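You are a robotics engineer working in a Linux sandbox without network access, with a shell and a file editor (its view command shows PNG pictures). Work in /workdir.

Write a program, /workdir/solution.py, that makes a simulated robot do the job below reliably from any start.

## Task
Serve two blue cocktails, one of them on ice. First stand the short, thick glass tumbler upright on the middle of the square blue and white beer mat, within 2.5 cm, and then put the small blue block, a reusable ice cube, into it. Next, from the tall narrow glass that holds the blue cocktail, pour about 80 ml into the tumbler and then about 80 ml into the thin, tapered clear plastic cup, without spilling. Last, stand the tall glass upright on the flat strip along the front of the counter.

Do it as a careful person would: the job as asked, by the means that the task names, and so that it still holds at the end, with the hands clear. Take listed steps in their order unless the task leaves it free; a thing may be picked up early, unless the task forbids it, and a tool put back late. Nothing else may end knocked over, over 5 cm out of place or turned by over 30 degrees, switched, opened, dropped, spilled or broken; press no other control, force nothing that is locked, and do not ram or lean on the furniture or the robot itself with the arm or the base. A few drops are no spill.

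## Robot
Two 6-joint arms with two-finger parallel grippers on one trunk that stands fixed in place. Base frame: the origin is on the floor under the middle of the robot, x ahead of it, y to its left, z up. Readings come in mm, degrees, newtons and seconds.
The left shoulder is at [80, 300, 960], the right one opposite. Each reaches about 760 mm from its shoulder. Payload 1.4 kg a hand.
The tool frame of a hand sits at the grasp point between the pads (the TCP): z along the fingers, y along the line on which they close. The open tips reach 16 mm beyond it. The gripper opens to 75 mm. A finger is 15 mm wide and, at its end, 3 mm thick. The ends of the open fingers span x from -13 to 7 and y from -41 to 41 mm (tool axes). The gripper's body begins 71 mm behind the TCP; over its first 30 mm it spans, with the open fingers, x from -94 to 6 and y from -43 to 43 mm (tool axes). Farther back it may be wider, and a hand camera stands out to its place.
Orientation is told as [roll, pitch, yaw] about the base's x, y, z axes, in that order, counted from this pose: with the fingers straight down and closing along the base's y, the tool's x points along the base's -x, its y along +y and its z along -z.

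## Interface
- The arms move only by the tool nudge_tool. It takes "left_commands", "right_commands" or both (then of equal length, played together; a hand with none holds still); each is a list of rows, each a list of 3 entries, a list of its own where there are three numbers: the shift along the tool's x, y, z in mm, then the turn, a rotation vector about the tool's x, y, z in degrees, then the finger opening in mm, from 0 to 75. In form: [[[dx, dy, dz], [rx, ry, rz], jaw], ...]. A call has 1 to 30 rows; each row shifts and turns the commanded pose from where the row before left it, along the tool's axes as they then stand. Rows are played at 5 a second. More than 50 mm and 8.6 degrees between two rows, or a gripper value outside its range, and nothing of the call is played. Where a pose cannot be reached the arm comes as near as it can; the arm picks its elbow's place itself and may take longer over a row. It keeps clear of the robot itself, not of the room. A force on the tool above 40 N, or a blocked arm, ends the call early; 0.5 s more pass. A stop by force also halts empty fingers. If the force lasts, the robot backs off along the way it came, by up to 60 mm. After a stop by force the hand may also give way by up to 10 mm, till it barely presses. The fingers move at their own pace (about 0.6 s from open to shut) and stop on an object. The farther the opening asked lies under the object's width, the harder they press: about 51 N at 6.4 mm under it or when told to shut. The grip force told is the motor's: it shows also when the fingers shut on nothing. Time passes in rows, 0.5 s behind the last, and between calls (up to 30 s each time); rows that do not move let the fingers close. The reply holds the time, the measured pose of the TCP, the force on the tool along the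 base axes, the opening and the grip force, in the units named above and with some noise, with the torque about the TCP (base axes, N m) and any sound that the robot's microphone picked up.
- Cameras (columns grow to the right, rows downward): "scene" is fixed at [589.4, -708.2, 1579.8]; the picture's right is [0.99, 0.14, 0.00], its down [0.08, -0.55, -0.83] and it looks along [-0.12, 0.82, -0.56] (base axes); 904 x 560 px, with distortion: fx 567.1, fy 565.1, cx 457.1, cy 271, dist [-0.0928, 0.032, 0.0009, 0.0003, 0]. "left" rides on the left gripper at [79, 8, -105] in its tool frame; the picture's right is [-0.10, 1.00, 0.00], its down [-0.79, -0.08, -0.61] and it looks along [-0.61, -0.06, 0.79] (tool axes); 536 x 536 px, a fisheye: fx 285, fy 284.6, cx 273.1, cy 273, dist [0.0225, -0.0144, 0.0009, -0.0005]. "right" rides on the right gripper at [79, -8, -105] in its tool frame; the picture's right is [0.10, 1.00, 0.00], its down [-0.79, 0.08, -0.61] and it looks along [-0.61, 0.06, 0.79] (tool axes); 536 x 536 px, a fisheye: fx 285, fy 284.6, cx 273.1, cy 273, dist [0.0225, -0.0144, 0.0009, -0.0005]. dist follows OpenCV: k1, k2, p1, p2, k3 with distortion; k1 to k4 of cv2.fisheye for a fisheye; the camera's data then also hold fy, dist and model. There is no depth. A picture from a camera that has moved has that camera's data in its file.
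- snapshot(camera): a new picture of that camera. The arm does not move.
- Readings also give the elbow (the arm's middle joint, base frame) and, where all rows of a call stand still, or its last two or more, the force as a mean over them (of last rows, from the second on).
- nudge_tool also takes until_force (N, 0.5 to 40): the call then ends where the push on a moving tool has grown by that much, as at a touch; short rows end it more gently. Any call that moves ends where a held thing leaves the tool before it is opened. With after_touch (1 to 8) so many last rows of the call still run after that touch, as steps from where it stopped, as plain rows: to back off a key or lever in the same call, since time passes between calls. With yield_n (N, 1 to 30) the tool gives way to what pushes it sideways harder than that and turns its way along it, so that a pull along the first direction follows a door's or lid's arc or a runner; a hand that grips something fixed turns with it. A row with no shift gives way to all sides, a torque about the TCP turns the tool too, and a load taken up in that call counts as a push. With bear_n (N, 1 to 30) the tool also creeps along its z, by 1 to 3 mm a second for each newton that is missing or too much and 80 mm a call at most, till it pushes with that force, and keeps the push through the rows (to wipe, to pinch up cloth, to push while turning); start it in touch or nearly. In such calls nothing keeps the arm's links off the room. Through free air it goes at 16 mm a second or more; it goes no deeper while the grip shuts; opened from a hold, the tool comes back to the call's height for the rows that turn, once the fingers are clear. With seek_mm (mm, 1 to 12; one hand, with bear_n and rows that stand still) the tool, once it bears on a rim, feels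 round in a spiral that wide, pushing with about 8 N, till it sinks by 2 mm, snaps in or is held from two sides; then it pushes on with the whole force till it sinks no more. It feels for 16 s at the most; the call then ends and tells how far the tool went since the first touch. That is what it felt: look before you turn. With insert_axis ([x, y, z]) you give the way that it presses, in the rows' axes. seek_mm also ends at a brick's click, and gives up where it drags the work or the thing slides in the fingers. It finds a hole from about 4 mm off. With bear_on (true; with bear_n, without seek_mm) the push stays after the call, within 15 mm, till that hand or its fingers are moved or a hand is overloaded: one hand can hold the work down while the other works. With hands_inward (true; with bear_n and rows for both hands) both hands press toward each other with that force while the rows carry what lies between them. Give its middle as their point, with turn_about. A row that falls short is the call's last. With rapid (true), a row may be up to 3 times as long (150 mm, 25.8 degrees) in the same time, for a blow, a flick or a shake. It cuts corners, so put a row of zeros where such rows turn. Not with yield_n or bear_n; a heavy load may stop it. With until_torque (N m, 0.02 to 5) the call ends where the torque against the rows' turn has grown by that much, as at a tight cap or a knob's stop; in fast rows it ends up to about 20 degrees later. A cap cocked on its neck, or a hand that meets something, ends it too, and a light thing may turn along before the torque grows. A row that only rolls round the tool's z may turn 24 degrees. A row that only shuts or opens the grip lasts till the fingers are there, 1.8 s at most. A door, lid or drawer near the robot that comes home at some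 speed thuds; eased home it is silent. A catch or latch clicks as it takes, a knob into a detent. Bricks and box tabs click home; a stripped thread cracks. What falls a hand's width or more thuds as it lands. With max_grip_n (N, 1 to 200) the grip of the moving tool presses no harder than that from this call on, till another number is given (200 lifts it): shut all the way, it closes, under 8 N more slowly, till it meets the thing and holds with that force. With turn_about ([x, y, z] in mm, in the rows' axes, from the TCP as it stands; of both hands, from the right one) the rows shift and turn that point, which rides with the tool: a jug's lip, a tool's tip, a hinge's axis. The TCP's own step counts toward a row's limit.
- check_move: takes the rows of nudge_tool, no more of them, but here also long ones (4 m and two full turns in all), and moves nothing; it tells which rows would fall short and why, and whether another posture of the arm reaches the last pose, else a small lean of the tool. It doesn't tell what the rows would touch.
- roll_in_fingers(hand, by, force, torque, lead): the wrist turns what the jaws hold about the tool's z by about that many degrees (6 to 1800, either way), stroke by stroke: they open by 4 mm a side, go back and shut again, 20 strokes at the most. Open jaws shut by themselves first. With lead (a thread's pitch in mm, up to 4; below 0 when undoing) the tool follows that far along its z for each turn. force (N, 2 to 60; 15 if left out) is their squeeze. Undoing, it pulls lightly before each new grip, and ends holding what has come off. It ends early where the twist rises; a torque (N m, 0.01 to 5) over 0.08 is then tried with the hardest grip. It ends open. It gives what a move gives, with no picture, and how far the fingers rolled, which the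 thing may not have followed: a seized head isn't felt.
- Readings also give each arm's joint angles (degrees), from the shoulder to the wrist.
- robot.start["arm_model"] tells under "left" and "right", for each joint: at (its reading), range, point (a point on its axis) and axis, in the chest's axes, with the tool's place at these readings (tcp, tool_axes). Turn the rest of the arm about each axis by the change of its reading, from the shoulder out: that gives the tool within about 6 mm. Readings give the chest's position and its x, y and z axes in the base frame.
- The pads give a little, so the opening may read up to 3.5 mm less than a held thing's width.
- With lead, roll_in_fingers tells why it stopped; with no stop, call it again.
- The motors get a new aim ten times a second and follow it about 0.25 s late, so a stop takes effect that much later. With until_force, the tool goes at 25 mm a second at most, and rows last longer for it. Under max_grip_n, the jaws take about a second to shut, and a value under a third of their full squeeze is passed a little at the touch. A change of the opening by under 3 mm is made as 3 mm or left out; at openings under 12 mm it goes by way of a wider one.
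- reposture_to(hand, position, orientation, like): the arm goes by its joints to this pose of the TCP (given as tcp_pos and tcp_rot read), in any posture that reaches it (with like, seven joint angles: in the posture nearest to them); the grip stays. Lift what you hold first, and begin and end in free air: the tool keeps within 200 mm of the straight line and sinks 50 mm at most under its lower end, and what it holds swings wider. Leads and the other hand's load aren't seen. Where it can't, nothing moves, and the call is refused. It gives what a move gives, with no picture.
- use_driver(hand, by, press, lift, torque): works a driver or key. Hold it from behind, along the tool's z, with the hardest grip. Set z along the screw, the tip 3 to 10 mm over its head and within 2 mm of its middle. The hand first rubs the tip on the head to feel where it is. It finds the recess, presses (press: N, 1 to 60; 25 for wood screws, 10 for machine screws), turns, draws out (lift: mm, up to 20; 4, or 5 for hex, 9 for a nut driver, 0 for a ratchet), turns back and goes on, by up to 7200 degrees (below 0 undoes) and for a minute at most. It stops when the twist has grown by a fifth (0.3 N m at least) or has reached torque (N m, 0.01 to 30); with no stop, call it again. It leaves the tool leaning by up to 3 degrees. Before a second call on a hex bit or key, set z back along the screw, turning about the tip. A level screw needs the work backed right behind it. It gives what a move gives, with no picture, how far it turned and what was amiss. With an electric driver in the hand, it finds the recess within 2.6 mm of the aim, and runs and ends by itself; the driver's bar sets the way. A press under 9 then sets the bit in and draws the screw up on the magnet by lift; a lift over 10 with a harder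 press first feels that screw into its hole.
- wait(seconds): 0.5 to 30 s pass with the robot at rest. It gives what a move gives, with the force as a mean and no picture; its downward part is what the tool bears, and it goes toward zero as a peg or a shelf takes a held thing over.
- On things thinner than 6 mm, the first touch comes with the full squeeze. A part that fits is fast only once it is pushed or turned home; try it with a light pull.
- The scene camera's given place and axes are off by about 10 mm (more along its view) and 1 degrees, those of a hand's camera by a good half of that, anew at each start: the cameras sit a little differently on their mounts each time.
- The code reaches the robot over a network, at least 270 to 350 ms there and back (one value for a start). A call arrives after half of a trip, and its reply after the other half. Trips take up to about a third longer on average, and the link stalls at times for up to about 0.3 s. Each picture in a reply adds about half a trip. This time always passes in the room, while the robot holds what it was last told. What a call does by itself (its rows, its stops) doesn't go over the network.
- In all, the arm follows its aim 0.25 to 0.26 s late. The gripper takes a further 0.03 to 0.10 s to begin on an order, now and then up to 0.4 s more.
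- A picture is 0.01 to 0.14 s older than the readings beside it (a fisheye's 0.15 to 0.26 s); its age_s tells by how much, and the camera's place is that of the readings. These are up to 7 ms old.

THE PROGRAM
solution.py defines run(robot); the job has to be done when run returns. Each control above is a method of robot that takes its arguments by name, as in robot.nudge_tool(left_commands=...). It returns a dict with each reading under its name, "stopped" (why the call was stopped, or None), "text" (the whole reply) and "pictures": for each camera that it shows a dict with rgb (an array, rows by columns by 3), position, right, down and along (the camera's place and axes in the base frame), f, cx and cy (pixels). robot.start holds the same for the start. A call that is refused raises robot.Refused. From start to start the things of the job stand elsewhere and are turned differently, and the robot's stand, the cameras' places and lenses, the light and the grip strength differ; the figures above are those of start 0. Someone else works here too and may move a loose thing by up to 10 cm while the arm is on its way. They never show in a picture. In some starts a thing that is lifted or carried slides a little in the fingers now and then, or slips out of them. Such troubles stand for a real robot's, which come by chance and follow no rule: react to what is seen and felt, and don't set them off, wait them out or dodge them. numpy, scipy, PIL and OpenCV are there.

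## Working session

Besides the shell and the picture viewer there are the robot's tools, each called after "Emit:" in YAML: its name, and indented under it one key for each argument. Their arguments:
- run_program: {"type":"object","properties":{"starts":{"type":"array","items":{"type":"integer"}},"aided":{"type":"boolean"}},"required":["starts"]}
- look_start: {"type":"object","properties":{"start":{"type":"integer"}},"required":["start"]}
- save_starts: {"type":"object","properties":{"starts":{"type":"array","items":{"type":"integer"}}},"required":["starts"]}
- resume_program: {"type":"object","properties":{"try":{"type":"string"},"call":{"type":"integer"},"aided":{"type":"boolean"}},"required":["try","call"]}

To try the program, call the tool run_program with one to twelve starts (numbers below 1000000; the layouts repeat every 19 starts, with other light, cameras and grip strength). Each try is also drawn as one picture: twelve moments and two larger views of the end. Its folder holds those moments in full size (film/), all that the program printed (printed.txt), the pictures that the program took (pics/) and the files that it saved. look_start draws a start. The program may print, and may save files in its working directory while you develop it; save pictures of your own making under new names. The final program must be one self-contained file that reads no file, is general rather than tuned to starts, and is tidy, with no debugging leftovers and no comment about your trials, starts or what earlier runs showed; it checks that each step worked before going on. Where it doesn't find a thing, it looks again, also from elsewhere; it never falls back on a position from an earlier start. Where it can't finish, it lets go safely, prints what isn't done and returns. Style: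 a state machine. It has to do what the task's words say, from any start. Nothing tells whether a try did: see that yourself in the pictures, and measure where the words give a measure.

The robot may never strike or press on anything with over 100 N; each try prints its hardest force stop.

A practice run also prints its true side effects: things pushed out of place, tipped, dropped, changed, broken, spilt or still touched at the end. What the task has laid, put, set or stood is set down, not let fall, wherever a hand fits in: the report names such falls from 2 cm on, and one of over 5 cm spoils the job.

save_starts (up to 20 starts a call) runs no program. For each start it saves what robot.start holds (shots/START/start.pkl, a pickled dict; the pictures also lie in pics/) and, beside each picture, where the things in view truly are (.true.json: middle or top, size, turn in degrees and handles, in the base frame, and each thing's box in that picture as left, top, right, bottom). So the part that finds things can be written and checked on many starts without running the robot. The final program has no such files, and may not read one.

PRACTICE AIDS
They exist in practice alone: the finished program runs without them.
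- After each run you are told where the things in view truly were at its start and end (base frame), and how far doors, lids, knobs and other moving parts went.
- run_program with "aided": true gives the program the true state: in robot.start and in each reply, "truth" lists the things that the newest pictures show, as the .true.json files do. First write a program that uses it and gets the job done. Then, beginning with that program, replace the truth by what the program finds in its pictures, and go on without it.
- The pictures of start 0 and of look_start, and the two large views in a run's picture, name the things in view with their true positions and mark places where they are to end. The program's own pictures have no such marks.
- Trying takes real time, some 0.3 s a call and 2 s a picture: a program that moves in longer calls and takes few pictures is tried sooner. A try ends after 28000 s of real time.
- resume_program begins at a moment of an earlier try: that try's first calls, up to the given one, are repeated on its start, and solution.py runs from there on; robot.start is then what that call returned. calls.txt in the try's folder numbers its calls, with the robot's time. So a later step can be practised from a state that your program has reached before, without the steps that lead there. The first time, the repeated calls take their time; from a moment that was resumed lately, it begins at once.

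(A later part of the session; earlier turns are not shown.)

View /tmp/a.png

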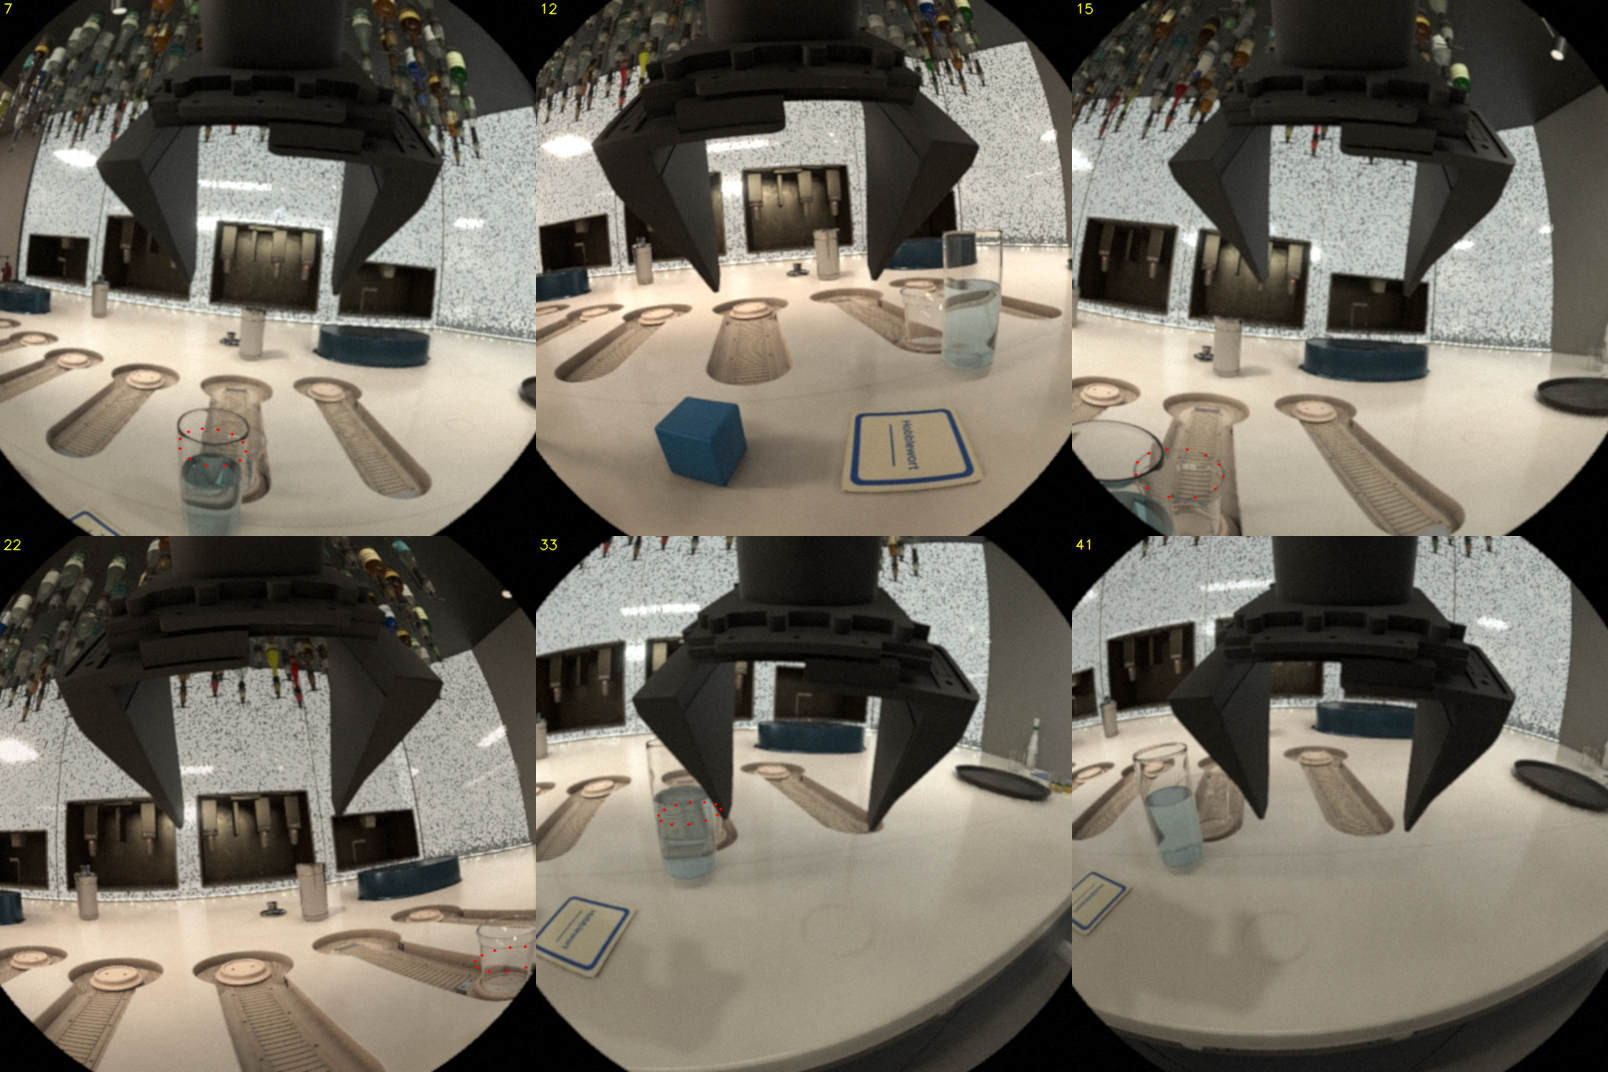

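```bash
cd /workdir/dev && python3 calls.py 013_start2030 25 33 tumbler | cut -c1-190; python3 calls.py 013_start2028 32 39 tumbler| cut -c1-190;  python3 calls.py 013_start2031 32 40 tumbler | cut -c1-190; cd ..; python3 dev/show.py tumbler 013_start2030:24,31 013_start2031:34 >/dev/null
```

```text
25 t58 settle l 4 pos [588.4 179.4 975.8] cmd-pos [-0.3 -0.4  3.9] F [ 1.9 -0.7 -1.1] w 36.0 g 0.1  [('tumb', [602.0, 145.0, 946.0])]
26 t59 settle l 4 pos [587.7 180.  984.4] cmd-pos [-0.6 -0.1  1.9] F [ 1.2 -0.2 -1.7] w 36.0 g 0.0  [('tumb', [602.0, 145.0, 946.0])]
27 t61 grip l 1 pos [588.6 178.4 986.3] cmd-pos [-2.4  2.2  6.2] F [ 1.5 -1.1  0.6] w 6.3 g 55.3  [('tumb', [600.0, 143.0, 947.0])]
28 t64 pick l 11 pos [ 585.6  179.9 1018.1] cmd-pos [  0.6   0.7 -25.6] F [-1.9  0.7 -4.8] w 2.1 g 55.1  [('tumb', [596.0, 148.0, 959.0])]
29 t65 recover l 0 pos [ 585.6  179.8 1018.2] cmd-pos [ 8.2 -0.9 24.2] F [-2.1  0.7 -4.5] w 2.1 g 55.3  [('tumb', [596.0, 148.0, 959.0])]
30 t68 recover l 10 pos [ 579.8  180.  1037.4] cmd-pos [14.  -1.1  5. ] F [-11.7   6.   -9.4] w 2.1 g 55.6  [('tumb', [585.0, 149.0, 977.0])]
31 t70 grip l 1 pos [ 577.5  181.2 1029.6] cmd-pos [10.4 -1.2 22.4] F [ 2.2 -1.9  1.1] w 36.0 g 0.0  [('tumb', [545.0, 159.0, 946.0])]
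32 t71 grip l 0 pos [ 577.9  180.9 1029.1] cmd-pos [-0.4  0.3  0.5] F [ 7.2 -2.   3.6] w 36.0 g 0.1  [('tumb', [545.0, 159.0, 946.0])]
33 t72 recover l 0 pos [ 578.1  180.9 1029. ] cmd-pos [-0.6  0.3  0.6] F [ 1.7 -0.9  1.9] w 36.0 g 0.0  [('tumb', [545.0, 159.0, 946.0])]
32 t64 settle l 4 pos [ 596.9  129.5 1025.6] cmd-pos [ 7.2 -4.6 20.3] F [-6.1  3.  -5.8] w 5.6 g 50.0  [('tumb', [602.0, 101.0, 972.0])]
33 t68 inspect l 16 pos [ 521.2   16.1 1061.1] cmd-pos [ 83.9 108.4 -20.5] F [-0.8  0.   0.7] w 0.0 g 38.5 stopped in row 10 (left hand): the held  [('tumb', [544.0, 49.0, 946.0])]
34 t68 inspect l 0 pos [ 526.8   12.2 1069.9] cmd-pos [-0.5 -1.  11.4] F [ 3.4 -0.7 -0.5] w 0.0 g 38.6  [('tumb', [544.0, 49.0, 946.0])]
35 t70 recover l 0 pos [ 526.9   12.2 1070. ] cmd-pos [-0.6 -1.  11.3] F [ 1.8 -1.6 -0.4] w 0.0 g 39.1  [('tumb', [544.0, 49.0, 946.0])]
36 t72 recover l 9 pos [ 519.8   17.1 1104.8] cmd-pos [  6.5  -5.9 -23.5] F [-5.3  2.9 -3.6] w 0.0 g 38.7  [('tumb', [544.0, 49.0, 946.0])]
37 t74 grip l 1 pos [ 519.8   16.9 1105.9] cmd-pos [ 0.9 -0.5 -4.9] F [-4.5  4.5 -3.9] w 36.0 g 0.1  [('tumb', [544.0, 49.0, 946.0])]
38 snap scene [('tumb', [544.0, 49.0, 946.0])]
39 snap left [('tumb', [544.0, 49.0, 946.0])]
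32 t66 settle r 4 pos [ 478.7   45.8 1032. ] cmd-pos [ 5.4  4.7 22.7] F [3.6 4.  0.9] w 5.5 g 53.2  [('tumb', [482.0, 72.0, 981.0])]
33 t68 settle r 4 pos [ 479.6   46.1 1023.3] cmd-pos [ 5.6  6.8 22. ] F [-4.9 -5.1 -5.8] w 5.5 g 53.6  [('tumb', [482.0, 72.0, 973.0])]
34 t71 inspect r 16 pos [ 424.7  -25.5 1067.1] cmd-pos [ 61.1  78.9 -27.4] F [-0.6 -0.1 -1. ] w 0.0 g 40.4 stopped in row 8 (right hand): the held  [('tumb', [448.0, -8.0, 947.0])]
35 t72 inspect r 0 pos [ 429.3  -21.1 1073.3] cmd-pos [ 1.1  0.6 11.1] F [-1.8 -1.4 -3.8] w 0.0 g 40.9  [('tumb', [448.0, -9.0, 946.0])]
36 t73 recover r 0 pos [ 429.4  -21.2 1073.5] cmd-pos [ 1.   0.7 10.9] F [ 0.5  0.  -2.8] w 0.0 g 40.2  [('tumb', [448.0, -9.0, 946.0])]
37 t76 recover r 9 pos [ 423.5  -26.6 1107.6] cmd-pos [  6.9   6.1 -23.2] F [-2.6 -2.6 -3.8] w 0.0 g 40.8  [('tumb', [448.0, -9.0, 946.0])]
38 t77 grip r 1 pos [ 423.6  -26.  1109. ] cmd-pos [ 0.8  0.2 -1.9] F [-2.1 -2.7 -4.1] w 35.9 g 0.1  [('tumb', [448.0, -9.0, 946.0])]
39 snap scene [('tumb', [448.0, -9.0, 946.0])]
40 snap right [('tumb', [448.0, -9.0, 946.0])]Traceback (most recent call last):
  File "/workdir/dev/show.py", line 12, in <module>
    c=min(len(ims),3); ims+=[0*ims[0]]*(-len(ims)%c)
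                               ~~~^^^
IndexError: list index out of range
```

```bash
cd /workdir && wc -l src/*.py && cat src/a_head.py src/k_job.py
```

```text
   80 src/a_head.py
   88 src/b_view.py
  295 src/c_shapes.py
   54 src/d_fingers.py
   76 src/e_arm.py
  233 src/f_hand.py
  114 src/g_map.py
  222 src/h_plan.py
  140 src/i_level.py
  253 src/j_crew.py
  305 src/k_job.py
 1860 total
"""Serve two blue cocktails, one of them on ice. Lengths are in mm, angles in degrees."""
import copy
import itertools
from typing import NamedTuple

import cv2
import numpy as np
from scipy.linalg import block_diag
from scipy.spatial.transform import Rotation

UP = np.array([0.0, 0.0, 1.0])
FINGERS_DOWN = np.diag([-1.0, 1.0, -1.0])
COUNTER = 900.0
WORK_AREA = np.array([[320.0, -650.0], [830.0, 650.0]])
RANDOM = np.random.default_rng(0)


class Setback(Exception):
    """A step did not go as planned."""


def turn(vector):
    """Rotation matrix for a rotation vector in degrees."""
    return cv2.Rodrigues(np.radians(np.asarray(vector, float)))[0]


def turn_vector(matrix):
    return Rotation.from_matrix(matrix).as_rotvec(degrees=True)


def heading(azimuth):
    a = np.radians(azimuth)
    return np.stack([np.cos(a), np.sin(a), np.zeros_like(a)], -1)


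def bearing(vector):
    return np.degrees(np.arctan2(vector[..., 1], vector[..., 0]))


def flat_distance(a, b):
    return float(np.hypot(a[0] - b[0], a[1] - b[1]))


def at_height(point, z):
    return np.array([point[0], point[1], z], float)


def around(point, reach):
    """The corners of a square region on the counter."""
    return point[:2] + np.array([[-reach], [reach]])


def attitude(azimuth, pitch):
    """Tool axes with the fingers `pitch` off straight down, pointing towards `azimuth`."""
    azimuth, pitch = np.broadcast_arrays(np.asarray(azimuth, float), np.radians(pitch))
    ahead, sine, cosine = heading(azimuth), np.sin(pitch)[..., None], np.cos(pitch)[..., None]
    return np.stack([-cosine * ahead - sine * UP, heading(azimuth + 90), sine * ahead - cosine * UP], -1)


def posed(points, position, axes):
    """Points given in a frame's axes, for one pose of that frame or for many."""
    return position[..., None, :] + points @ np.swapaxes(axes, -1, -2)


def combinations(*choices):
    """One flat array for each choice, together covering all their combinations."""
    return [part.ravel().astype(float) for part in np.meshgrid(*choices, indexing="ij")]


def unit(vectors):
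    return vectors / (np.linalg.norm(vectors, axis=-1, keepdims=True) + 1e-12)


def dot(a, b):
    return np.sum(a * b, -1)


def across(vectors):
    """Unit normals of directions in a picture."""
    return unit(np.stack([-vectors[..., 1], vectors[..., 0]], -1))


# ---------------------------------------------------------------- the job

class Job:
    """The state machine. Each state is a method that returns the next state, or None at the end."""

    SERVING = 80.0   # ml
    STEPS, SETBACKS = 80, 10   # after so many of either, the job is given up

    def __init__(self, robot):
        self.robot, self.crew = robot, Crew(robot)
        self.world, self.planner = self.crew.world, self.crew.planner
        self.strip = None                           # an x that lies well on the counter's front strip
        self.shifts = 0                             # how often a thing was moved to make room
        self.iced = self.glass_stood = False
        self.served = {"tumbler": 0.0, "cup": 0.0}  # ml
        self.volume = None                          # ml in the tall glass
        self.pour = None                            # the way to pour into the vessel that is next
        self.lag = 1.8                              # tilt that a pour needs beyond the reckoned one
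        self.tipped = None                          # the tool's axes at the steepest of a pour not yet gauged

    def run(self):
        state, steps, setbacks = self.prepare, 0, 0
        while state and setbacks < self.SETBACKS + 3:
            steps += 1
            try:
                state = state() if steps < self.STEPS and setbacks < self.SETBACKS else self.give_up()
            except (Setback, self.robot.Refused) as setback:
                print(f"Setback: {setback}")
                state, setbacks = self.recover, setbacks + 1
        for step in self.undone():
            print(f"Not done: {step}")

    # -- what is left to do

    def off_mat(self):
        """Whether the tumbler has to be stood on the mat; with the ice in it, only if it is near the limit."""
        places = self.world.places
        return (not {"tumbler", "mat"} <= places.keys()
                or flat_distance(places["tumbler"], places["mat"]) > (22 if self.iced else 17))

    def thirsty(self):
        return [name for name, served in self.served.items() if served < self.SERVING - 7]

    def undone(self):
        return (["standing the tumbler on the mat"] * self.off_mat()
                + ["putting the ice cube into the tumbler"] * (not self.iced)
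                + [f"pouring into the {name}" for name in self.thirsty()]
                + ["standing the tall glass on the strip"] * (not self.glass_stood))

    def choose(self):
        """The first step that isn't done."""
        load = self.crew.hand.load
        if self.world.confirmed != SHAPES.keys():
            return self.survey
        if load and load.name == "glass":
            if self.tipped is not None:
                return self.gauge_glass
            return self.aim_pour if self.iced and self.thirsty() else self.stand_glass
        if load:
            return self.place_tumbler if load.name == "tumbler" else self.lower_cube
        if not self.iced and "cube" not in self.world.places:
            return self.check_ice
        if self.off_mat():
            return self.take_tumbler
        if not self.iced:
            return self.take_cube
        return self.take_glass if self.thirsty() or not self.glass_stood else self.finish

    # -- states

    def prepare(self):
        for hand in self.crew.hands:
            position, axes = hand.aim
            hand.move([(at_height(position, max(position[2], 1000)), axes), self.crew.rest(hand)])
            hand.calibrate()
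        return self.survey

    def survey(self):
        scene = self.crew.glance()
        for name in ("glass", "tumbler", "mat", "cube", "cup"):
            if name not in self.world.confirmed:
                self.crew.search(name, scene)
        if self.strip is None:
            self.strip = np.mean([self.world.places[name][0] for name in ("glass", "tumbler", "mat", "cube")])
        return self.choose()

    def take(self, name, onward):
        """Picks a thing up; where that can't be done, first moves the tall glass away or the thing nearer."""
        crew, planner, places = self.crew, self.planner, self.world.places
        crew.glance()
        if planner.grasp(crew.hands, name, onward):
            return crew.pick(name, onward)
        spots = planner.free_spots(name, [self.strip - 40, self.strip], np.arange(-120, 121, 30))
        if name != "glass":
            glass = places.pop("glass")
            if planner.grasp(crew.hands, name, onward):
                spots = planner.free_spots("glass", [self.strip], np.arange(-480, 121, 30))
                spots = spots[[min(flat_distance(spot, places[k]) for k in (name, "mat")) > 200 for spot in spots]]
                name = "glass"
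            places["glass"] = glass
        self.shifts += 1
        if not len(spots) or self.shifts > 4:
            raise Setback(f"no room can be made with the {name}")
        crew.pick(name, lambda hand, load: planner.placing(hand, load, spots)[1])
        crew.stand_at(spots)

    def take_tumbler(self):
        self.take("tumbler", lambda hand, load: self.planner.placing(hand, load, [self.world.top("mat")])[1])
        return self.choose()

    def place_tumbler(self):
        crew, hand = self.crew, self.crew.hand
        crew.close_in("mat", lambda: raised(self.planner.placing(hand, hand.load, [self.world.top("mat")])[0], LIFT))
        crew.stand_at([self.world.top("mat")])
        crew.inspect("tumbler", hand.aim)
        return self.choose()

    def cube_placing(self, hand, load):
        return self.planner.placing(hand, load, [self.world.top("tumbler") - 45 * UP], ["tumbler"])

    def take_cube(self):
        self.take("cube", lambda hand, load: self.cube_placing(hand, load)[1])
        return self.choose()

    def lower_cube(self):
        crew, hand = self.crew, self.crew.hand
        crew.find_seat(crew.close_in("tumbler", lambda: raised(self.cube_placing(hand, hand.load)[0], 65)))
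        (_, axes), comfort = self.cube_placing(hand, hand.load)
        if comfort < -1.5:
            crew.stand_at(self.planner.free_spots("cube", [self.strip - 40, self.strip], np.arange(-240, 241, 30)))
            return self.choose()
        hover = self.world.top("tumbler") + 12 * UP - axes @ hand.load.foot, axes
        crew.go(raised(hover, 6))
        hand.move([hover], speed=40.0)
        hand.settle(1.5, 1.2)
        opening = hand.load.width + 7
        depth = self.room_for_fingers(hover, opening)
        try:
            for share, tries in ((0.5, 1), (1.0, 0)):
                hand.move([raised(hover, -share * depth)], speed=35.0)
                crew.check_hold()
                if hand.error()[0][2] < -12:
                    raise Setback("the cube caught on the rim")
                hand.settle(2.0, 2.0, tries)
            hand.grip(opening)
            crew.unload()
        finally:
            hand.move([raised(hover, 6)], speed=60.0, weight=0.0, trim=np.zeros(6))
        hand.grip(OPENINGS["cube"])
        return self.check_ice

    def check_ice(self):
        """Looks whether the tumbler's inside is blue; if not, the cube has to be found again."""
        crew, pose = self.crew, self.crew.hand.aim
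        for higher in (0, 50, 100):
            view = crew.inspect("tumbler", raised(pose, higher))
            inside = np.stack(combinations((-9, 0, 9), (-9, 0, 9), (28, 38, 48)), 1)
            pixels = view.project(self.world.places["tumbler"][None, :3] + inside)
            if np.mean(view.sees(pixels) & (sample(view.channels["blue"], pixels) > 0.15)) > 0.6:
                self.iced = True
                self.world.confirmed.add("cube")
                break
        else:
            self.world.forget("cube")
        return self.choose()

    def room_for_fingers(self, pose, opening):
        """How far the tool can sink from a pose before the fingers meet the tumbler's rim or the cube its floor."""
        layers = FINGER.reshape(-1, 6, 3)
        points = np.linspace(layers[:-1], layers[1:], 12).reshape(-1, 3)
        points = posed(both_fingers(points, opening), *pose) - self.world.top("tumbler")
        to_floor = (pose[0] + pose[1] @ self.crew.hand.load.foot)[2] - COUNTER - 18
        return min(points[np.hypot(points[:, 0], points[:, 1]) > 35.5, 2].min(), to_floor)

    def take_glass(self):
        def onward(hand, load):
            comforts = [self.planner.pour(hand, load, name)[1] for name in self.thirsty()] + [10]
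            return min(comforts[0], max(min(comforts), 1))

        self.take("glass", onward)
        self.glass_stood = False
        return self.choose()

    def aim_pour(self):
        """Plans the next pour and makes sure that its vessel stands where the plan has it."""
        hand, target = self.crew.hand, self.thirsty()[0]
        self.pour, comfort = self.planner.pour(hand, hand.load, target)
        if comfort <= 0:
            return self.stand_glass
        self.crew.inspect(target, self.beside_vessel())
        return self.gauge_glass if self.pour.holds(self.world) else self.aim_pour

    def beside_vessel(self):
        positions, axes = self.pour.poses(self.world, self.crew.hand.load, np.zeros(1))
        return positions[0], axes[0]

    def gauge_glass(self):
        """Before and after each pour: how the glass sits in the fingers and how much has left it."""
        volume, hand, target = self.read_level(), self.crew.hand, self.pour.target
        poured = self.tipped is not None
        if volume is None and not poured:
            return self.stand_glass
        if volume is None:
            volume = self.likely_volume()[1]
        if poured or self.served[target]:
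            self.served[target] += self.volume - volume
        if poured:
            lag = np.clip(hand.load.tilt(self.tipped) - brimming_tilt(volume), -3, 7)
            self.lag = lag if self.volume - volume > 6 else max(lag, self.lag)
        self.volume, self.tipped, self.crew.weights["glass"] = volume, None, glass_weight(volume)
        if poured or target not in self.thirsty() or not self.pour.holds(self.world):
            return self.choose()
        return self.stand_glass if hand.holds_badly() else self.tip_glass

    def read_level(self):
        """The ml in the glass, or None. A reading counts if it is as expected or agrees with one from elsewhere."""
        crew, hand, readings = self.crew, self.crew.hand, []
        for higher in (0, 35, 70, 105):
            crew.go(self.planner.above(hand, self.beside_vessel(), higher))
            view = crew.observe()[0]
            if not crew.find_seat(view):
                continue
            bounds, expected = self.likely_volume()
            volume, score = CloseUp(hand.in_tool_axes(view)).volume(hand.load, UP @ hand.pose()[1], bounds, expected)
            if score < 0.42:
                continue
            alike = [reading for reading in readings if abs(reading - volume) < 6]
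            if alike or expected is not None and abs(volume - expected) < 8:
                return np.mean([volume, *alike])
            readings.append(volume)
        return None

    def likely_volume(self):
        """The bounds of what the glass can hold now, and what it most likely holds."""
        if self.volume is None:
            return (120, 320), None
        if self.tipped is None:
            return (self.volume - 20, self.volume + 20), self.volume
        left = min(self.volume, capacity(max(self.crew.hand.load.tilt(self.tipped) - self.lag, 1)))
        return (left - 28, self.volume + 12), left

    def tip_glass(self):
        """Tips the glass briskly to the brink, slowly on and back. The first pour stays well short of a serving."""
        crew, hand, served = self.crew, self.crew.hand, self.served[self.pour.target]
        portion = self.SERVING - served - (28 if served < 25 else 1)
        tilt = min(brimming_tilt(self.volume - portion) + self.lag, 87)

        def sweep(end, rate, **options):
            start = hand.load.tilt(hand.aim[1])
            tilts = np.linspace(start, end, 2 + int(abs(end - start) / 4))[1:]
            hand.move(list(zip(*self.pour.poses(self.world, hand.load, tilts))), 110.0, rate, **options)
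            crew.check_hold()

        crew.go(self.beside_vessel())
        trim = hand.trim
        try:
            sweep(brimming_tilt(self.volume) + self.lag - 6, 22.0)
            hand.settle(3.0, 1.0, tries=2)
            sweep(tilt, 4.0, weight=glass_weight(self.volume - portion))
            hand.reading = self.robot.wait(seconds=2.0)
        finally:
            self.tipped = hand.pose()[1]
            sweep(0, 25.0, trim=trim)
        return self.gauge_glass

    def stand_glass(self):
        crew = self.crew
        crew.glance()
        ys = np.arange(-480, 241, 30) if not self.thirsty() else np.arange(-90, 91, 30)
        crew.stand_at(self.planner.free_spots("glass", [self.strip - 20, self.strip, self.strip + 20], ys))
        crew.inspect("glass", crew.hand.aim)
        self.glass_stood = not self.thirsty()
        return self.choose()

    def finish(self):
        self.crew.park()
        self.crew.glance()
        return self.choose() if self.off_mat() else None

    def recover(self):
        """After a setback: if the load is gone, lifts the hand clear and looks for it."""
        crew, hand = self.crew, self.crew.hand
        hand.reading = self.robot.wait(seconds=0.5)
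        if hand.lost_load():
            name = hand.load.name
            if name != "cube":   # the cube is first sought in the tumbler
                self.world.forget(name)
            crew.unload()
            hand.move([self.planner.above(hand, hand.aim, 40)], speed=60.0, weight=0.0, trim=np.zeros(6))
            hand.grip(OPENINGS[name])
        return self.choose()

    def give_up(self):
        crew, load = self.crew, self.crew.hand.load
        self.world.confirmed = set(SHAPES)
        if load and not crew.hand.lost_load():
            crew.stand_at([crew.origin], -np.inf)
        crew.unload()
        crew.park()


def run(robot):
    Job(robot).run()
```

```bash
cd /workdir && cat src/j_crew.py src/f_hand.py
```

```text
# ---------------------------------------------------------------- looking, taking and setting down

class Crew:
    """The two hands and the scene camera, with what they do for more than one step of the job."""

    HELD_WIDTHS = {"tumbler": (0.8, 14.0), "cube": (39.0, 50.0), "glass": (55.0, 67.0)}
    FAINT, CLEAR = 0.55, 0.72   # how well a thing must show where it is expected, and elsewhere

    def __init__(self, robot):
        self.hands = [Hand(robot, "left", 1), Hand(robot, "right", -1)]
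        self.scene = SceneCamera(robot)
        self.world = Map([self.scene, *self.hands])
        self.planner = Planner(self.world)
        self.hand = self.hands[1]   # the one at work; the other is parked
        self.weights = {name: shape.weight for name, shape in SHAPES.items()}
        self.origin = None          # where its load stood

    # -- going about

    @staticmethod
    def rest(hand):
        return np.array([311.0, 367.0 * hand.side, 1075.0]), attitude(15 * hand.side, 25)

    def go(self, pose):
        hand = self.hand
        if np.linalg.norm(pose[0] - hand.aim[0]) + 100 * np.linalg.norm(pose[1] - hand.aim[1]) < 0.5:
            return
        if hand.load:
            hand.move(self.planner.route(hand, pose), 110.0, 25.0, weight=self.weights[hand.load.name])
            self.check_hold()
        else:
            hand.move(self.planner.route(hand, pose), 170.0, 35.0, weight=0.0, trim=np.zeros(6))

    def park(self):
        self.go(self.rest(self.hand))

    def use(self, hand):
        if hand is not self.hand:
            self.park()
            self.hand = hand

    # -- looking

    def spot(self, view, name, region, least, expected=None):
        """Seeks a thing in a region of a view and enters it on the map. Returns whether it was found."""
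        world, shape, clean = self.world, SHAPES[name], copy.copy(view)
        others = world.places.keys() - {name, "mat"}
        clean.usable = view.usable.copy()
        for other in others - {"cube"}:
            ring = view.project(world.places[other][:3] + SHAPES[other].outline(None)[0])
            cv2.polylines(clean.usable, [np.rint(ring).astype(np.int32)], True, 0, 5)
            if name == "mat":
                clean.hide(view.project(world.places[other][:3] + 0.9 * SHAPES[other].hull()), 0)
        lifts, leeway = (shape.lifts, 30) if view.fisheye else ((0,), 55 if shape.height < 50 else 35)
        for sighting in find(clean, shape, region, lifts, leeway, expected):
            crowded = name != "mat" and any(flat_distance(sighting.place, world.places[other])
                                            < shape.radius + SHAPES[other].radius - 22 for other in others)
            if sighting.score >= least and not crowded and world.absorb(view, name, sighting):
                return True
        return False

    def update(self, view, name):
        """Seeks a thing where the map has it, then farther off. Returns whether it was found."""
        place = self.world.places[name].copy()
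        return (self.spot(view, name, around(place, min(25 + 2 * self.world.doubt(name), 70)), self.FAINT, place)
                or self.spot(view, name, around(place, 130), self.CLEAR))

    def glance(self):
        """Brings the map up to date from the scene camera. The cup is too faint for that."""
        view = self.scene.look()
        for name in SHAPES:
            if name != "cup" and name in self.world.places:
                self.update(view, name)
            elif name != "cup" and name not in self.world.confirmed:
                self.spot(view, name, WORK_AREA, 0.6)
        return view

    def observe(self, wanted=None):
        """Takes a picture with the hand at work and notes all that shows well. Returns it and the names found."""
        hand, world, found = self.hand, self.world, set()
        world.loosen(hand, 0.12)
        view = hand.look()
        position, axes = hand.pose()
        for name in [name for name in SHAPES if name in world.places]:
            shape = SHAPES[name]
            share, distance, slope = self.planner.sights(hand, position[None], axes[None], name, world.places[name])
            shows = share > 0.6 and distance < shape.farthest_view - 10 and slope > shape.lowest_view
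            if (shows or name == wanted) and self.update(view, name):
                found.add(name)
        world.confirmed |= found
        return view, found

    def inspect(self, name, near):
        """Looks at a thing from about a pose and, if it doesn't show, again from elsewhere. Returns the view."""
        for higher in (0, 70, 140):
            pose, cost = self.planner.vantage(self.hand, name, self.world.places[name], raised(near, higher))
            if cost < np.inf:
                self.go(pose)
                view, found = self.observe(name)
                if name in found:
                    return view
            self.glance()
        self.world.forget(name)
        raise Setback(f"the {name} can't be seen where it stood")

    def close_in(self, name, near):
        """Looks at a thing from about the pose that near() gives for it, till it is found where it was."""
        for _ in range(4):
            before = self.world.top(name)
            view = self.inspect(name, near())
            if flat_distance(before, self.world.top(name)) < 25:
                return view
        raise Setback(f"the {name} doesn't stay put")

    def search(self, name, scene):
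        """Looks for a thing from above: where the map has it, where the scene camera suggests, then all over."""
        shape, world, looked = SHAPES[name], self.world, []
        level = COUNTER + shape.foot
        guesses = [world.places[name].copy()] if name in world.places else []
        guesses += shape.candidates(scene, WORK_AREA, np.array([level]), 3)
        guesses += list(np.stack(combinations((690, 480), (-200, 0, 200, -400, 400), [level], [0]), 1))
        for guess in guesses:
            if any(flat_distance(guess, done) < 70 for done in looked):
                continue
            looked.append(guess)
            hands = [self.hand] if self.hand.load else self.hands
            options = [(*self.planner.vantage(hand, name, guess, hand.aim), hand) for hand in hands]
            pose, cost, hand = min(options, key=lambda option: option[1] + (option[2] is not self.hand))
            if cost < np.inf:
                self.use(hand)
                self.go(pose)
                view, found = self.observe()
                if name not in found:
                    world.forget(name)
                if name in found or self.spot(view, name, WORK_AREA, self.CLEAR):
                    world.confirmed.add(name)
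                    return
        raise Setback(f"the {name} can't be found")

    # -- taking and setting down

    def check_hold(self):
        if self.hand.lost_load():
            raise Setback(f"the {self.hand.load.name} slipped out")

    def find_seat(self, view):
        """Notes how the load sits in the fingers, from a view of the hand's camera. Returns whether it showed."""
        hand = self.hand
        load, score = SEATS[hand.load.name](hand.masked(hand.in_tool_axes(view), hand.width(), None), hand.load)
        if score > 0.53:
            hand.load, hand.centre = load, load.centre()
        return score > 0.53

    def choose_grasp(self, hands, name, onward):
        grasp = self.planner.grasp(hands, name, onward)
        if not grasp:
            raise Setback(f"the {name} can't be taken")
        return grasp

    def last_look(self, name):
        """Where a thing just before the open fingers stands, or None if it isn't about where the map has it."""
        hand, place = self.hand, self.world.places[name]
        if name == "glass":
            view, (position, axes) = hand.in_tool_axes(hand.look()), hand.pose()
            load = Load(name, (place[:3] - position) @ axes, axes.T, GLASS_PITCH)
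            load, score = CloseUp(view).locate(load, np.array([4, 6, 6, 2, 2.0]))
            seen = position + axes @ (load.foot + GLASS_GRIP * load.axes[:, 2])
            return np.r_[seen[:2], place[2:]] if score > 0.52 else None
        view, found = self.observe()
        if name not in found and fit(view, SHAPES[name], self.world.places[name]).score < 0.4:
            return None
        return self.world.places[name]

    def approach(self, name, onward):
        """Brings a hand to where it is ready to take a thing, and makes sure of the thing. Returns the grasp."""
        def ready():
            grasp = self.choose_grasp(self.hands, name, onward)
            self.use(grasp.hand)
            grasp.hand.grip(OPENINGS[name])
            return grasp.ready

        for _ in range(3):
            self.close_in(name, ready)
            grasp, planned = self.choose_grasp([self.hand], name, onward), self.world.top(name)
            self.go(grasp.ready)
            self.hand.settle()
            place = self.last_look(name)
            if place is not None and flat_distance(place, planned) < 12:
                self.world.places[name] = place
                return grasp._replace(pose=(grasp.pose[0] + self.world.top(name) - planned, grasp.pose[1]))
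        raise Setback(f"the {name} doesn't show before the fingers")

    def pick(self, name, onward):
        """Takes a thing and lifts it, with a grasp from which the job can go on (see Planner.grasp)."""
        grasp, world = self.approach(name, onward), self.world
        hand, (narrowest, widest) = grasp.hand, self.HELD_WIDTHS[name]
        try:
            hand.move([grasp.pose], speed=60.0)
            hand.settle(tries=2)
            position, axes = hand.pose()
            width = hand.grip(0.0)
            if not narrowest < width < widest:
                raise Setback(f"the fingers missed the {name}")
        except Setback:
            hand.grip(OPENINGS[name])
            hand.move([grasp.ready], speed=60.0)
            raise
        foot = (world.places[name][:3] - position) @ axes
        foot[1] = grasp.load.foot[1]
        hand.load = grasp.load._replace(foot=foot, width=width, seat=foot)
        hand.centre = hand.load.centre()
        self.origin = world.places.pop(name)[:3]
        world.loosen(hand, 0.2)
        hand.move([raised(grasp.pose, LIFT)], speed=30.0, weight=self.weights[name])
        self.check_hold()
        self.find_seat(hand.look())
        if hand.holds_badly():
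            self.let_go((self.origin - axes @ hand.load.foot, axes))
            raise Setback(f"the {name} slid in the fingers")
        hand.settle(4.0, 2.0, tries=2)

    def stand_at(self, spots, least=0.0):
        """Stands the load on the handiest of some spots, if that is comfortable enough."""
        hand = self.hand
        pose, comfort = self.planner.placing(hand, hand.load, spots) if len(spots) else (None, -np.inf)
        if comfort < least:
            raise Setback(f"there is no place for the {hand.load.name}")
        spot = pose[0] + pose[1] @ hand.load.foot
        self.go(raised(pose, LIFT))
        self.find_seat(hand.look())
        axes = hand.load.upright(bearing(pose[1][:, 1]) - 90)
        pose = spot - axes @ hand.load.foot, axes
        for height, tries in ((LIFT, 2), (6, 1)):
            hand.move([raised(pose, height)], speed=40.0)
            hand.settle(3.0, 1.5, tries)
        self.let_go(pose)

    def let_go(self, pose):
        """Lowers the load onto the counter, on which it stands at this pose of the tool, opens and draws back."""
        hand, name = self.hand, self.hand.load.name
        hand.move([raised(pose, -6)], speed=15.0, weight=0.0, trim=np.zeros(6))
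        self.check_hold()
        position, axes = hand.pose()
        hand.grip(OPENINGS[name])
        self.world.put(name, np.r_[position + axes @ hand.load.foot, bearing(axes @ hand.load.axes[:, 0])], 6.0)
        self.unload()
        hand.move([(position, axes), (position + retreat(name, axes), axes)], speed=60.0)

    def unload(self):
        self.hand.load = None
        self.world.loosen(self.hand, 0.2)


# ---------------------------------------------------------------- hands

def blend(poses, marks, at):
    """Poses in between a list of poses that are reached at the given marks."""
    positions, axes = (np.array(part) for part in zip(*poses))
    leg = np.clip(np.searchsorted(marks, at) - 1, 0, len(poses) - 2)
    share = ((at - marks[leg]) / (marks[leg + 1] - marks[leg]))[:, None]
    turns = Rotation.from_matrix(np.swapaxes(axes[:-1], 1, 2) @ axes[1:]).as_rotvec()
    return (positions[leg] + share * (positions[leg + 1] - positions[leg]),
            axes[leg] @ Rotation.from_rotvec(share * turns[leg]).as_matrix())


def timing(poses, speed, rate):
    """When each of a list of poses is reached, at `speed` mm and `rate` degrees a unit of time."""
    legs = [max(np.linalg.norm(b[0] - a[0]) / speed, np.linalg.norm(turn_vector(a[1].T @ b[1])) / rate, 1e-6)
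            for a, b in zip(poses, poses[1:])]
    return np.r_[0, np.cumsum(legs)]


def raised(pose, by):
    return pose[0] + by * UP, pose[1]


class Load(NamedTuple):
    """A thing in the fingers."""
    name: str
    foot: np.ndarray         # the middle of its foot, in tool axes
    axes: np.ndarray         # its own axes, in tool axes
    pitch: float             # the tool's pitch at which it is about upright
    width: float = 0.0       # the opening as read when it was taken
    seat: np.ndarray = None  # its foot when it was taken

    def hull(self):
        return posed(SHAPES[self.name].hull(), self.foot, self.axes)

    def centre(self):
        return self.foot + 0.36 * SHAPES[self.name].height * self.axes[:, 2]

    def lean(self):
        """The turn that would right it while the tool is at its pitch and points along x."""
        return np.degrees(np.cross(attitude(0, self.pitch) @ self.axes[:, 2], UP))

    def upright(self, azimuth):
        """The tool's axes at which it is upright, with the fingers towards `azimuth`."""
        return attitude(azimuth, 0) @ FINGERS_DOWN @ turn(self.lean()) @ attitude(0, self.pitch)

    def tilt(self, axes):
        """How far it is from upright while the tool has these axes."""
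        return float(np.degrees(np.arccos(np.clip(axes[2] @ self.axes[:, 2], -1, 1))))


class Hand:
    """One arm with its gripper and camera. Poses are true ones; the arm's flaws are made up for in here.

    Its offsets are the true joint angles less the read ones, followed by a shift of the whole arm.
    """

    ROW = 0.2   # seconds
    HOP = np.outer([0.25, 0.5, 0.75, 1, 0.75, 0.48, 0.25, 0.09, 0], [0, -1.6, -1.6, -1.6, 0, 0])
    doubt = np.diag([1.0, 1.0, 1.2, 3.0, 3.0, 2.5, 5.0, 5.0, 4.0]) ** 2
    noise = np.array([1.5, 1.5, 0.6])

    def __init__(self, robot, name, side):
        self.robot, self.name, self.side, self.reading = robot, name, side, robot.start
        self.arm = Arm(robot.start["arm_model"][name], np.array(robot.start["chest position"]), side)
        self.offsets = np.zeros(9)
        self.trim = np.zeros(6)   # joint angles that are added to the command against friction
        self.load, self.weight, self.centre = None, 0.0, np.zeros(3)
        self.opening = 75.0
        self.aim = self.command = position, axes = self.read_pose()
        self.blank = view = View(robot.start["pictures"][name])
        self.stated_mount = self.mount = (view.position - position) @ axes, axes.T @ view.axes

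    # -- where it is

    def read_pose(self):
        rotation = Rotation.from_euler("xyz", self.reading[self.name + "_tcp_rot"], degrees=True)
        return np.array(self.reading[self.name + "_tcp_pos"], float), rotation.as_matrix() @ FINGERS_DOWN

    def true_pose(self, read, offsets):
        position, axes = self.arm.pose(self.arm.posture(*read)[0] + offsets[:6])
        return position + offsets[6:], axes

    def pose(self):
        return self.true_pose(self.read_pose(), self.offsets)

    def angles(self, positions, axes):
        """The joint angles that are read at true poses."""
        return self.arm.posture(positions - self.offsets[6:], axes)[0] - self.offsets[:6]

    def correct(self, offsets):
        self.aim = self.true_pose(self.arm.pose(self.angles(*self.aim)), offsets)
        self.offsets = offsets

    def width(self):
        return self.reading[self.name + "_grip_width"]

    def lost_load(self):
        load = self.load
        return bool(load) and not max(load.width - 5, 0.4 * load.width) < self.width() < load.width + 5

    def holds_badly(self):
        return np.linalg.norm(self.load.foot - self.load.seat) > 18 or self.width() < 0.7 * self.load.width

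    def error(self):
        """Shift and turn from where the tool is to where it should be."""
        position, axes = self.pose()
        return self.aim[0] - position, turn_vector(self.aim[1] @ axes.T)

    # -- what it can do

    def ease(self, positions, axes, load):
        angles = self.angles(positions, axes)
        if load:
            angles = angles - self.arm.give(positions, axes, SHAPES[load.name].weight, load.centre())
        return self.arm.ease(angles)

    def body(self, positions, axes, opening):
        """Middles and radii of balls that stand for the gripper and the forearm, at many poses."""
        points = np.concatenate([both_fingers(FINGER, opening), PALM])
        joints = self.arm.posture(positions, axes)[1]
        elbow, bend = joints[..., 2:3, :], joints[..., 3:4, :]
        forearm = elbow + np.linspace(0, 1, 5)[:, None] * (bend - elbow)
        middles = np.concatenate([posed(np.concatenate([points, BALLS[:, :3]]), positions, axes), forearm], -2)
        return middles, np.r_[np.zeros(len(points)), BALLS[:, 3], np.full(5, 45.0)]

    # -- moving

    def commands(self, positions, axes, weights, trims):
        angles = self.angles(positions, axes) + trims - self.arm.give(positions, axes, weights, self.centre)
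        return self.arm.pose(self.arm.within_range(angles))

    def play(self, positions, axes):
        poses = [self.command, *zip(positions, axes)]
        rows = [[((b[0] - a[0]) @ a[1]).tolist(), turn_vector(a[1].T @ b[1]).tolist(), float(self.opening)]
                for a, b in zip(poses, poses[1:])]
        self.reading = self.robot.nudge_tool(**{self.name + "_commands": rows})
        self.command = poses[-1]
        trouble = self.reading["stopped"] or next((key for key in self.reading if "out of reach" in key), None)
        if trouble:
            self.stay()
            raise Setback(f"the {self.name} hand was stopped: {trouble}")

    def stay(self):
        """Commands the pose where the tool is outright, as a stop leaves the arm with a command of its own."""
        self.aim, self.trim = self.pose(), np.zeros(6)
        self.command = position, axes = self.commands(*self.aim, self.weight, self.trim)
        orientation = Rotation.from_matrix(axes @ FINGERS_DOWN).as_euler("xyz", degrees=True)
        self.reading = self.robot.reposture_to(hand=self.name, position=position.tolist(),
                                               orientation=orientation.tolist(),
                                               like=list(self.reading[self.name + "_joint angles"]))

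    def move(self, poses, speed=150.0, rate=30.0, weight=None, trim=None):
        """Goes smoothly through poses while the borne weight and the trim change to the given ones.

        With a heavy load, each call ends in a small hop: coming from above, friction takes from the arm's sag
        instead of adding to it, and the arm isn't taken for blocked.
        """
        poses = [self.aim, *poses]
        marks = timing(poses, speed * self.ROW, rate * self.ROW)
        weights = np.array([self.weight, self.weight if weight is None else weight])
        trims = np.array([self.trim, self.trim if trim is None else trim])
        length = max(marks[-1] + np.abs(trims[1] - trims[0]).max() / 2 + abs(weights[1] - weights[0]), 1.0)
        calls = int(np.ceil(length / 22))
        count = int(np.ceil(length / calls)) + 3
        paces = np.minimum(np.minimum(np.arange(count), np.arange(count)[::-1]) + 1, 4.0)
        for call in range(calls):
            shares = (call + np.cumsum(np.r_[paces, np.zeros(5)]) / paces.sum()) / calls
            positions, axes = blend(poses, marks, shares * marks[-1])
            weight, trim = np.interp(shares, [0, 1], weights), trims[0] + shares[:, None] * (trims[1] - trims[0])
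            hop = weight[-1] > 3 and self.load and self.load.tilt(axes[-1]) < 30
            if hop:
                trim[-len(self.HOP):] += self.HOP
            rows = slice(None if hop else count)
            self.play(*self.commands(positions[rows], axes[rows], weight[rows], trim[rows]))
            self.aim, self.weight, self.trim = (positions[-1], axes[-1]), weight[-1], trim[-1]

    def settle(self, shift=2.0, angle=1.5, tries=3):
        """Trims the command till the tool is at its aim."""
        for _ in range(tries):
            off, turned = self.error()
            if np.linalg.norm(off) < shift and np.linalg.norm(turned) < angle:
                break
            lag = self.angles(*self.aim) - self.angles(*self.pose())
            self.move([self.aim], trim=np.clip(self.trim + lag, -6, 6))

    def grip(self, opening):
        self.opening = opening
        self.play([self.command[0]], [self.command[1]])
        return self.width()

    # -- looking

    def camera(self, view, offsets):
        position, axes = self.true_pose(view.read_pose, offsets)
        return position + axes @ self.mount[0], axes @ self.mount[1]

    def pixels(self, points):
        """Where points given in tool axes show in the hand's pictures."""
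        return self.blank.lens((points - self.mount[0]) @ self.mount[1])

    def masked(self, view, opening, load):
        """A copy of a view of this hand's camera in which the gripper and a load are left out."""
        view = copy.copy(view)
        view.usable = self.blank.usable.copy()
        parts = np.split(both_fingers(FINGER, opening), 2) + [PALM] + ([load.hull()] if load else [])
        for part in parts:
            view.hide(self.pixels(part))
        return view

    def look(self):
        """A new view from the hand's camera."""
        view = View(self.robot.snapshot(camera=self.name)["pictures"][self.name])
        axes = view.axes @ self.stated_mount[1].T
        view.eye, view.read_pose = self, (view.position - axes @ self.stated_mount[0], axes)
        view.position, view.axes = self.camera(view, self.offsets)
        return self.masked(view, self.width(), self.load)

    def in_tool_axes(self, view):
        """A copy of a view of this hand's camera that is posed in tool axes and has nothing left out."""
        view = copy.copy(view)
        (view.position, view.axes), view.usable = self.mount, self.blank.usable.copy()
        return view

    def calibrate(self):
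        """Finds how the camera sits on its mount. Returns whether the fingers showed well enough."""
        self.mount = self.stated_mount
        shift, twist, score = find_mount(self.in_tool_axes(self.look()), self.width())
        if score > 0.5:
            self.mount = self.mount[0] + shift, self.mount[1] @ twist
        return score > 0.5
```

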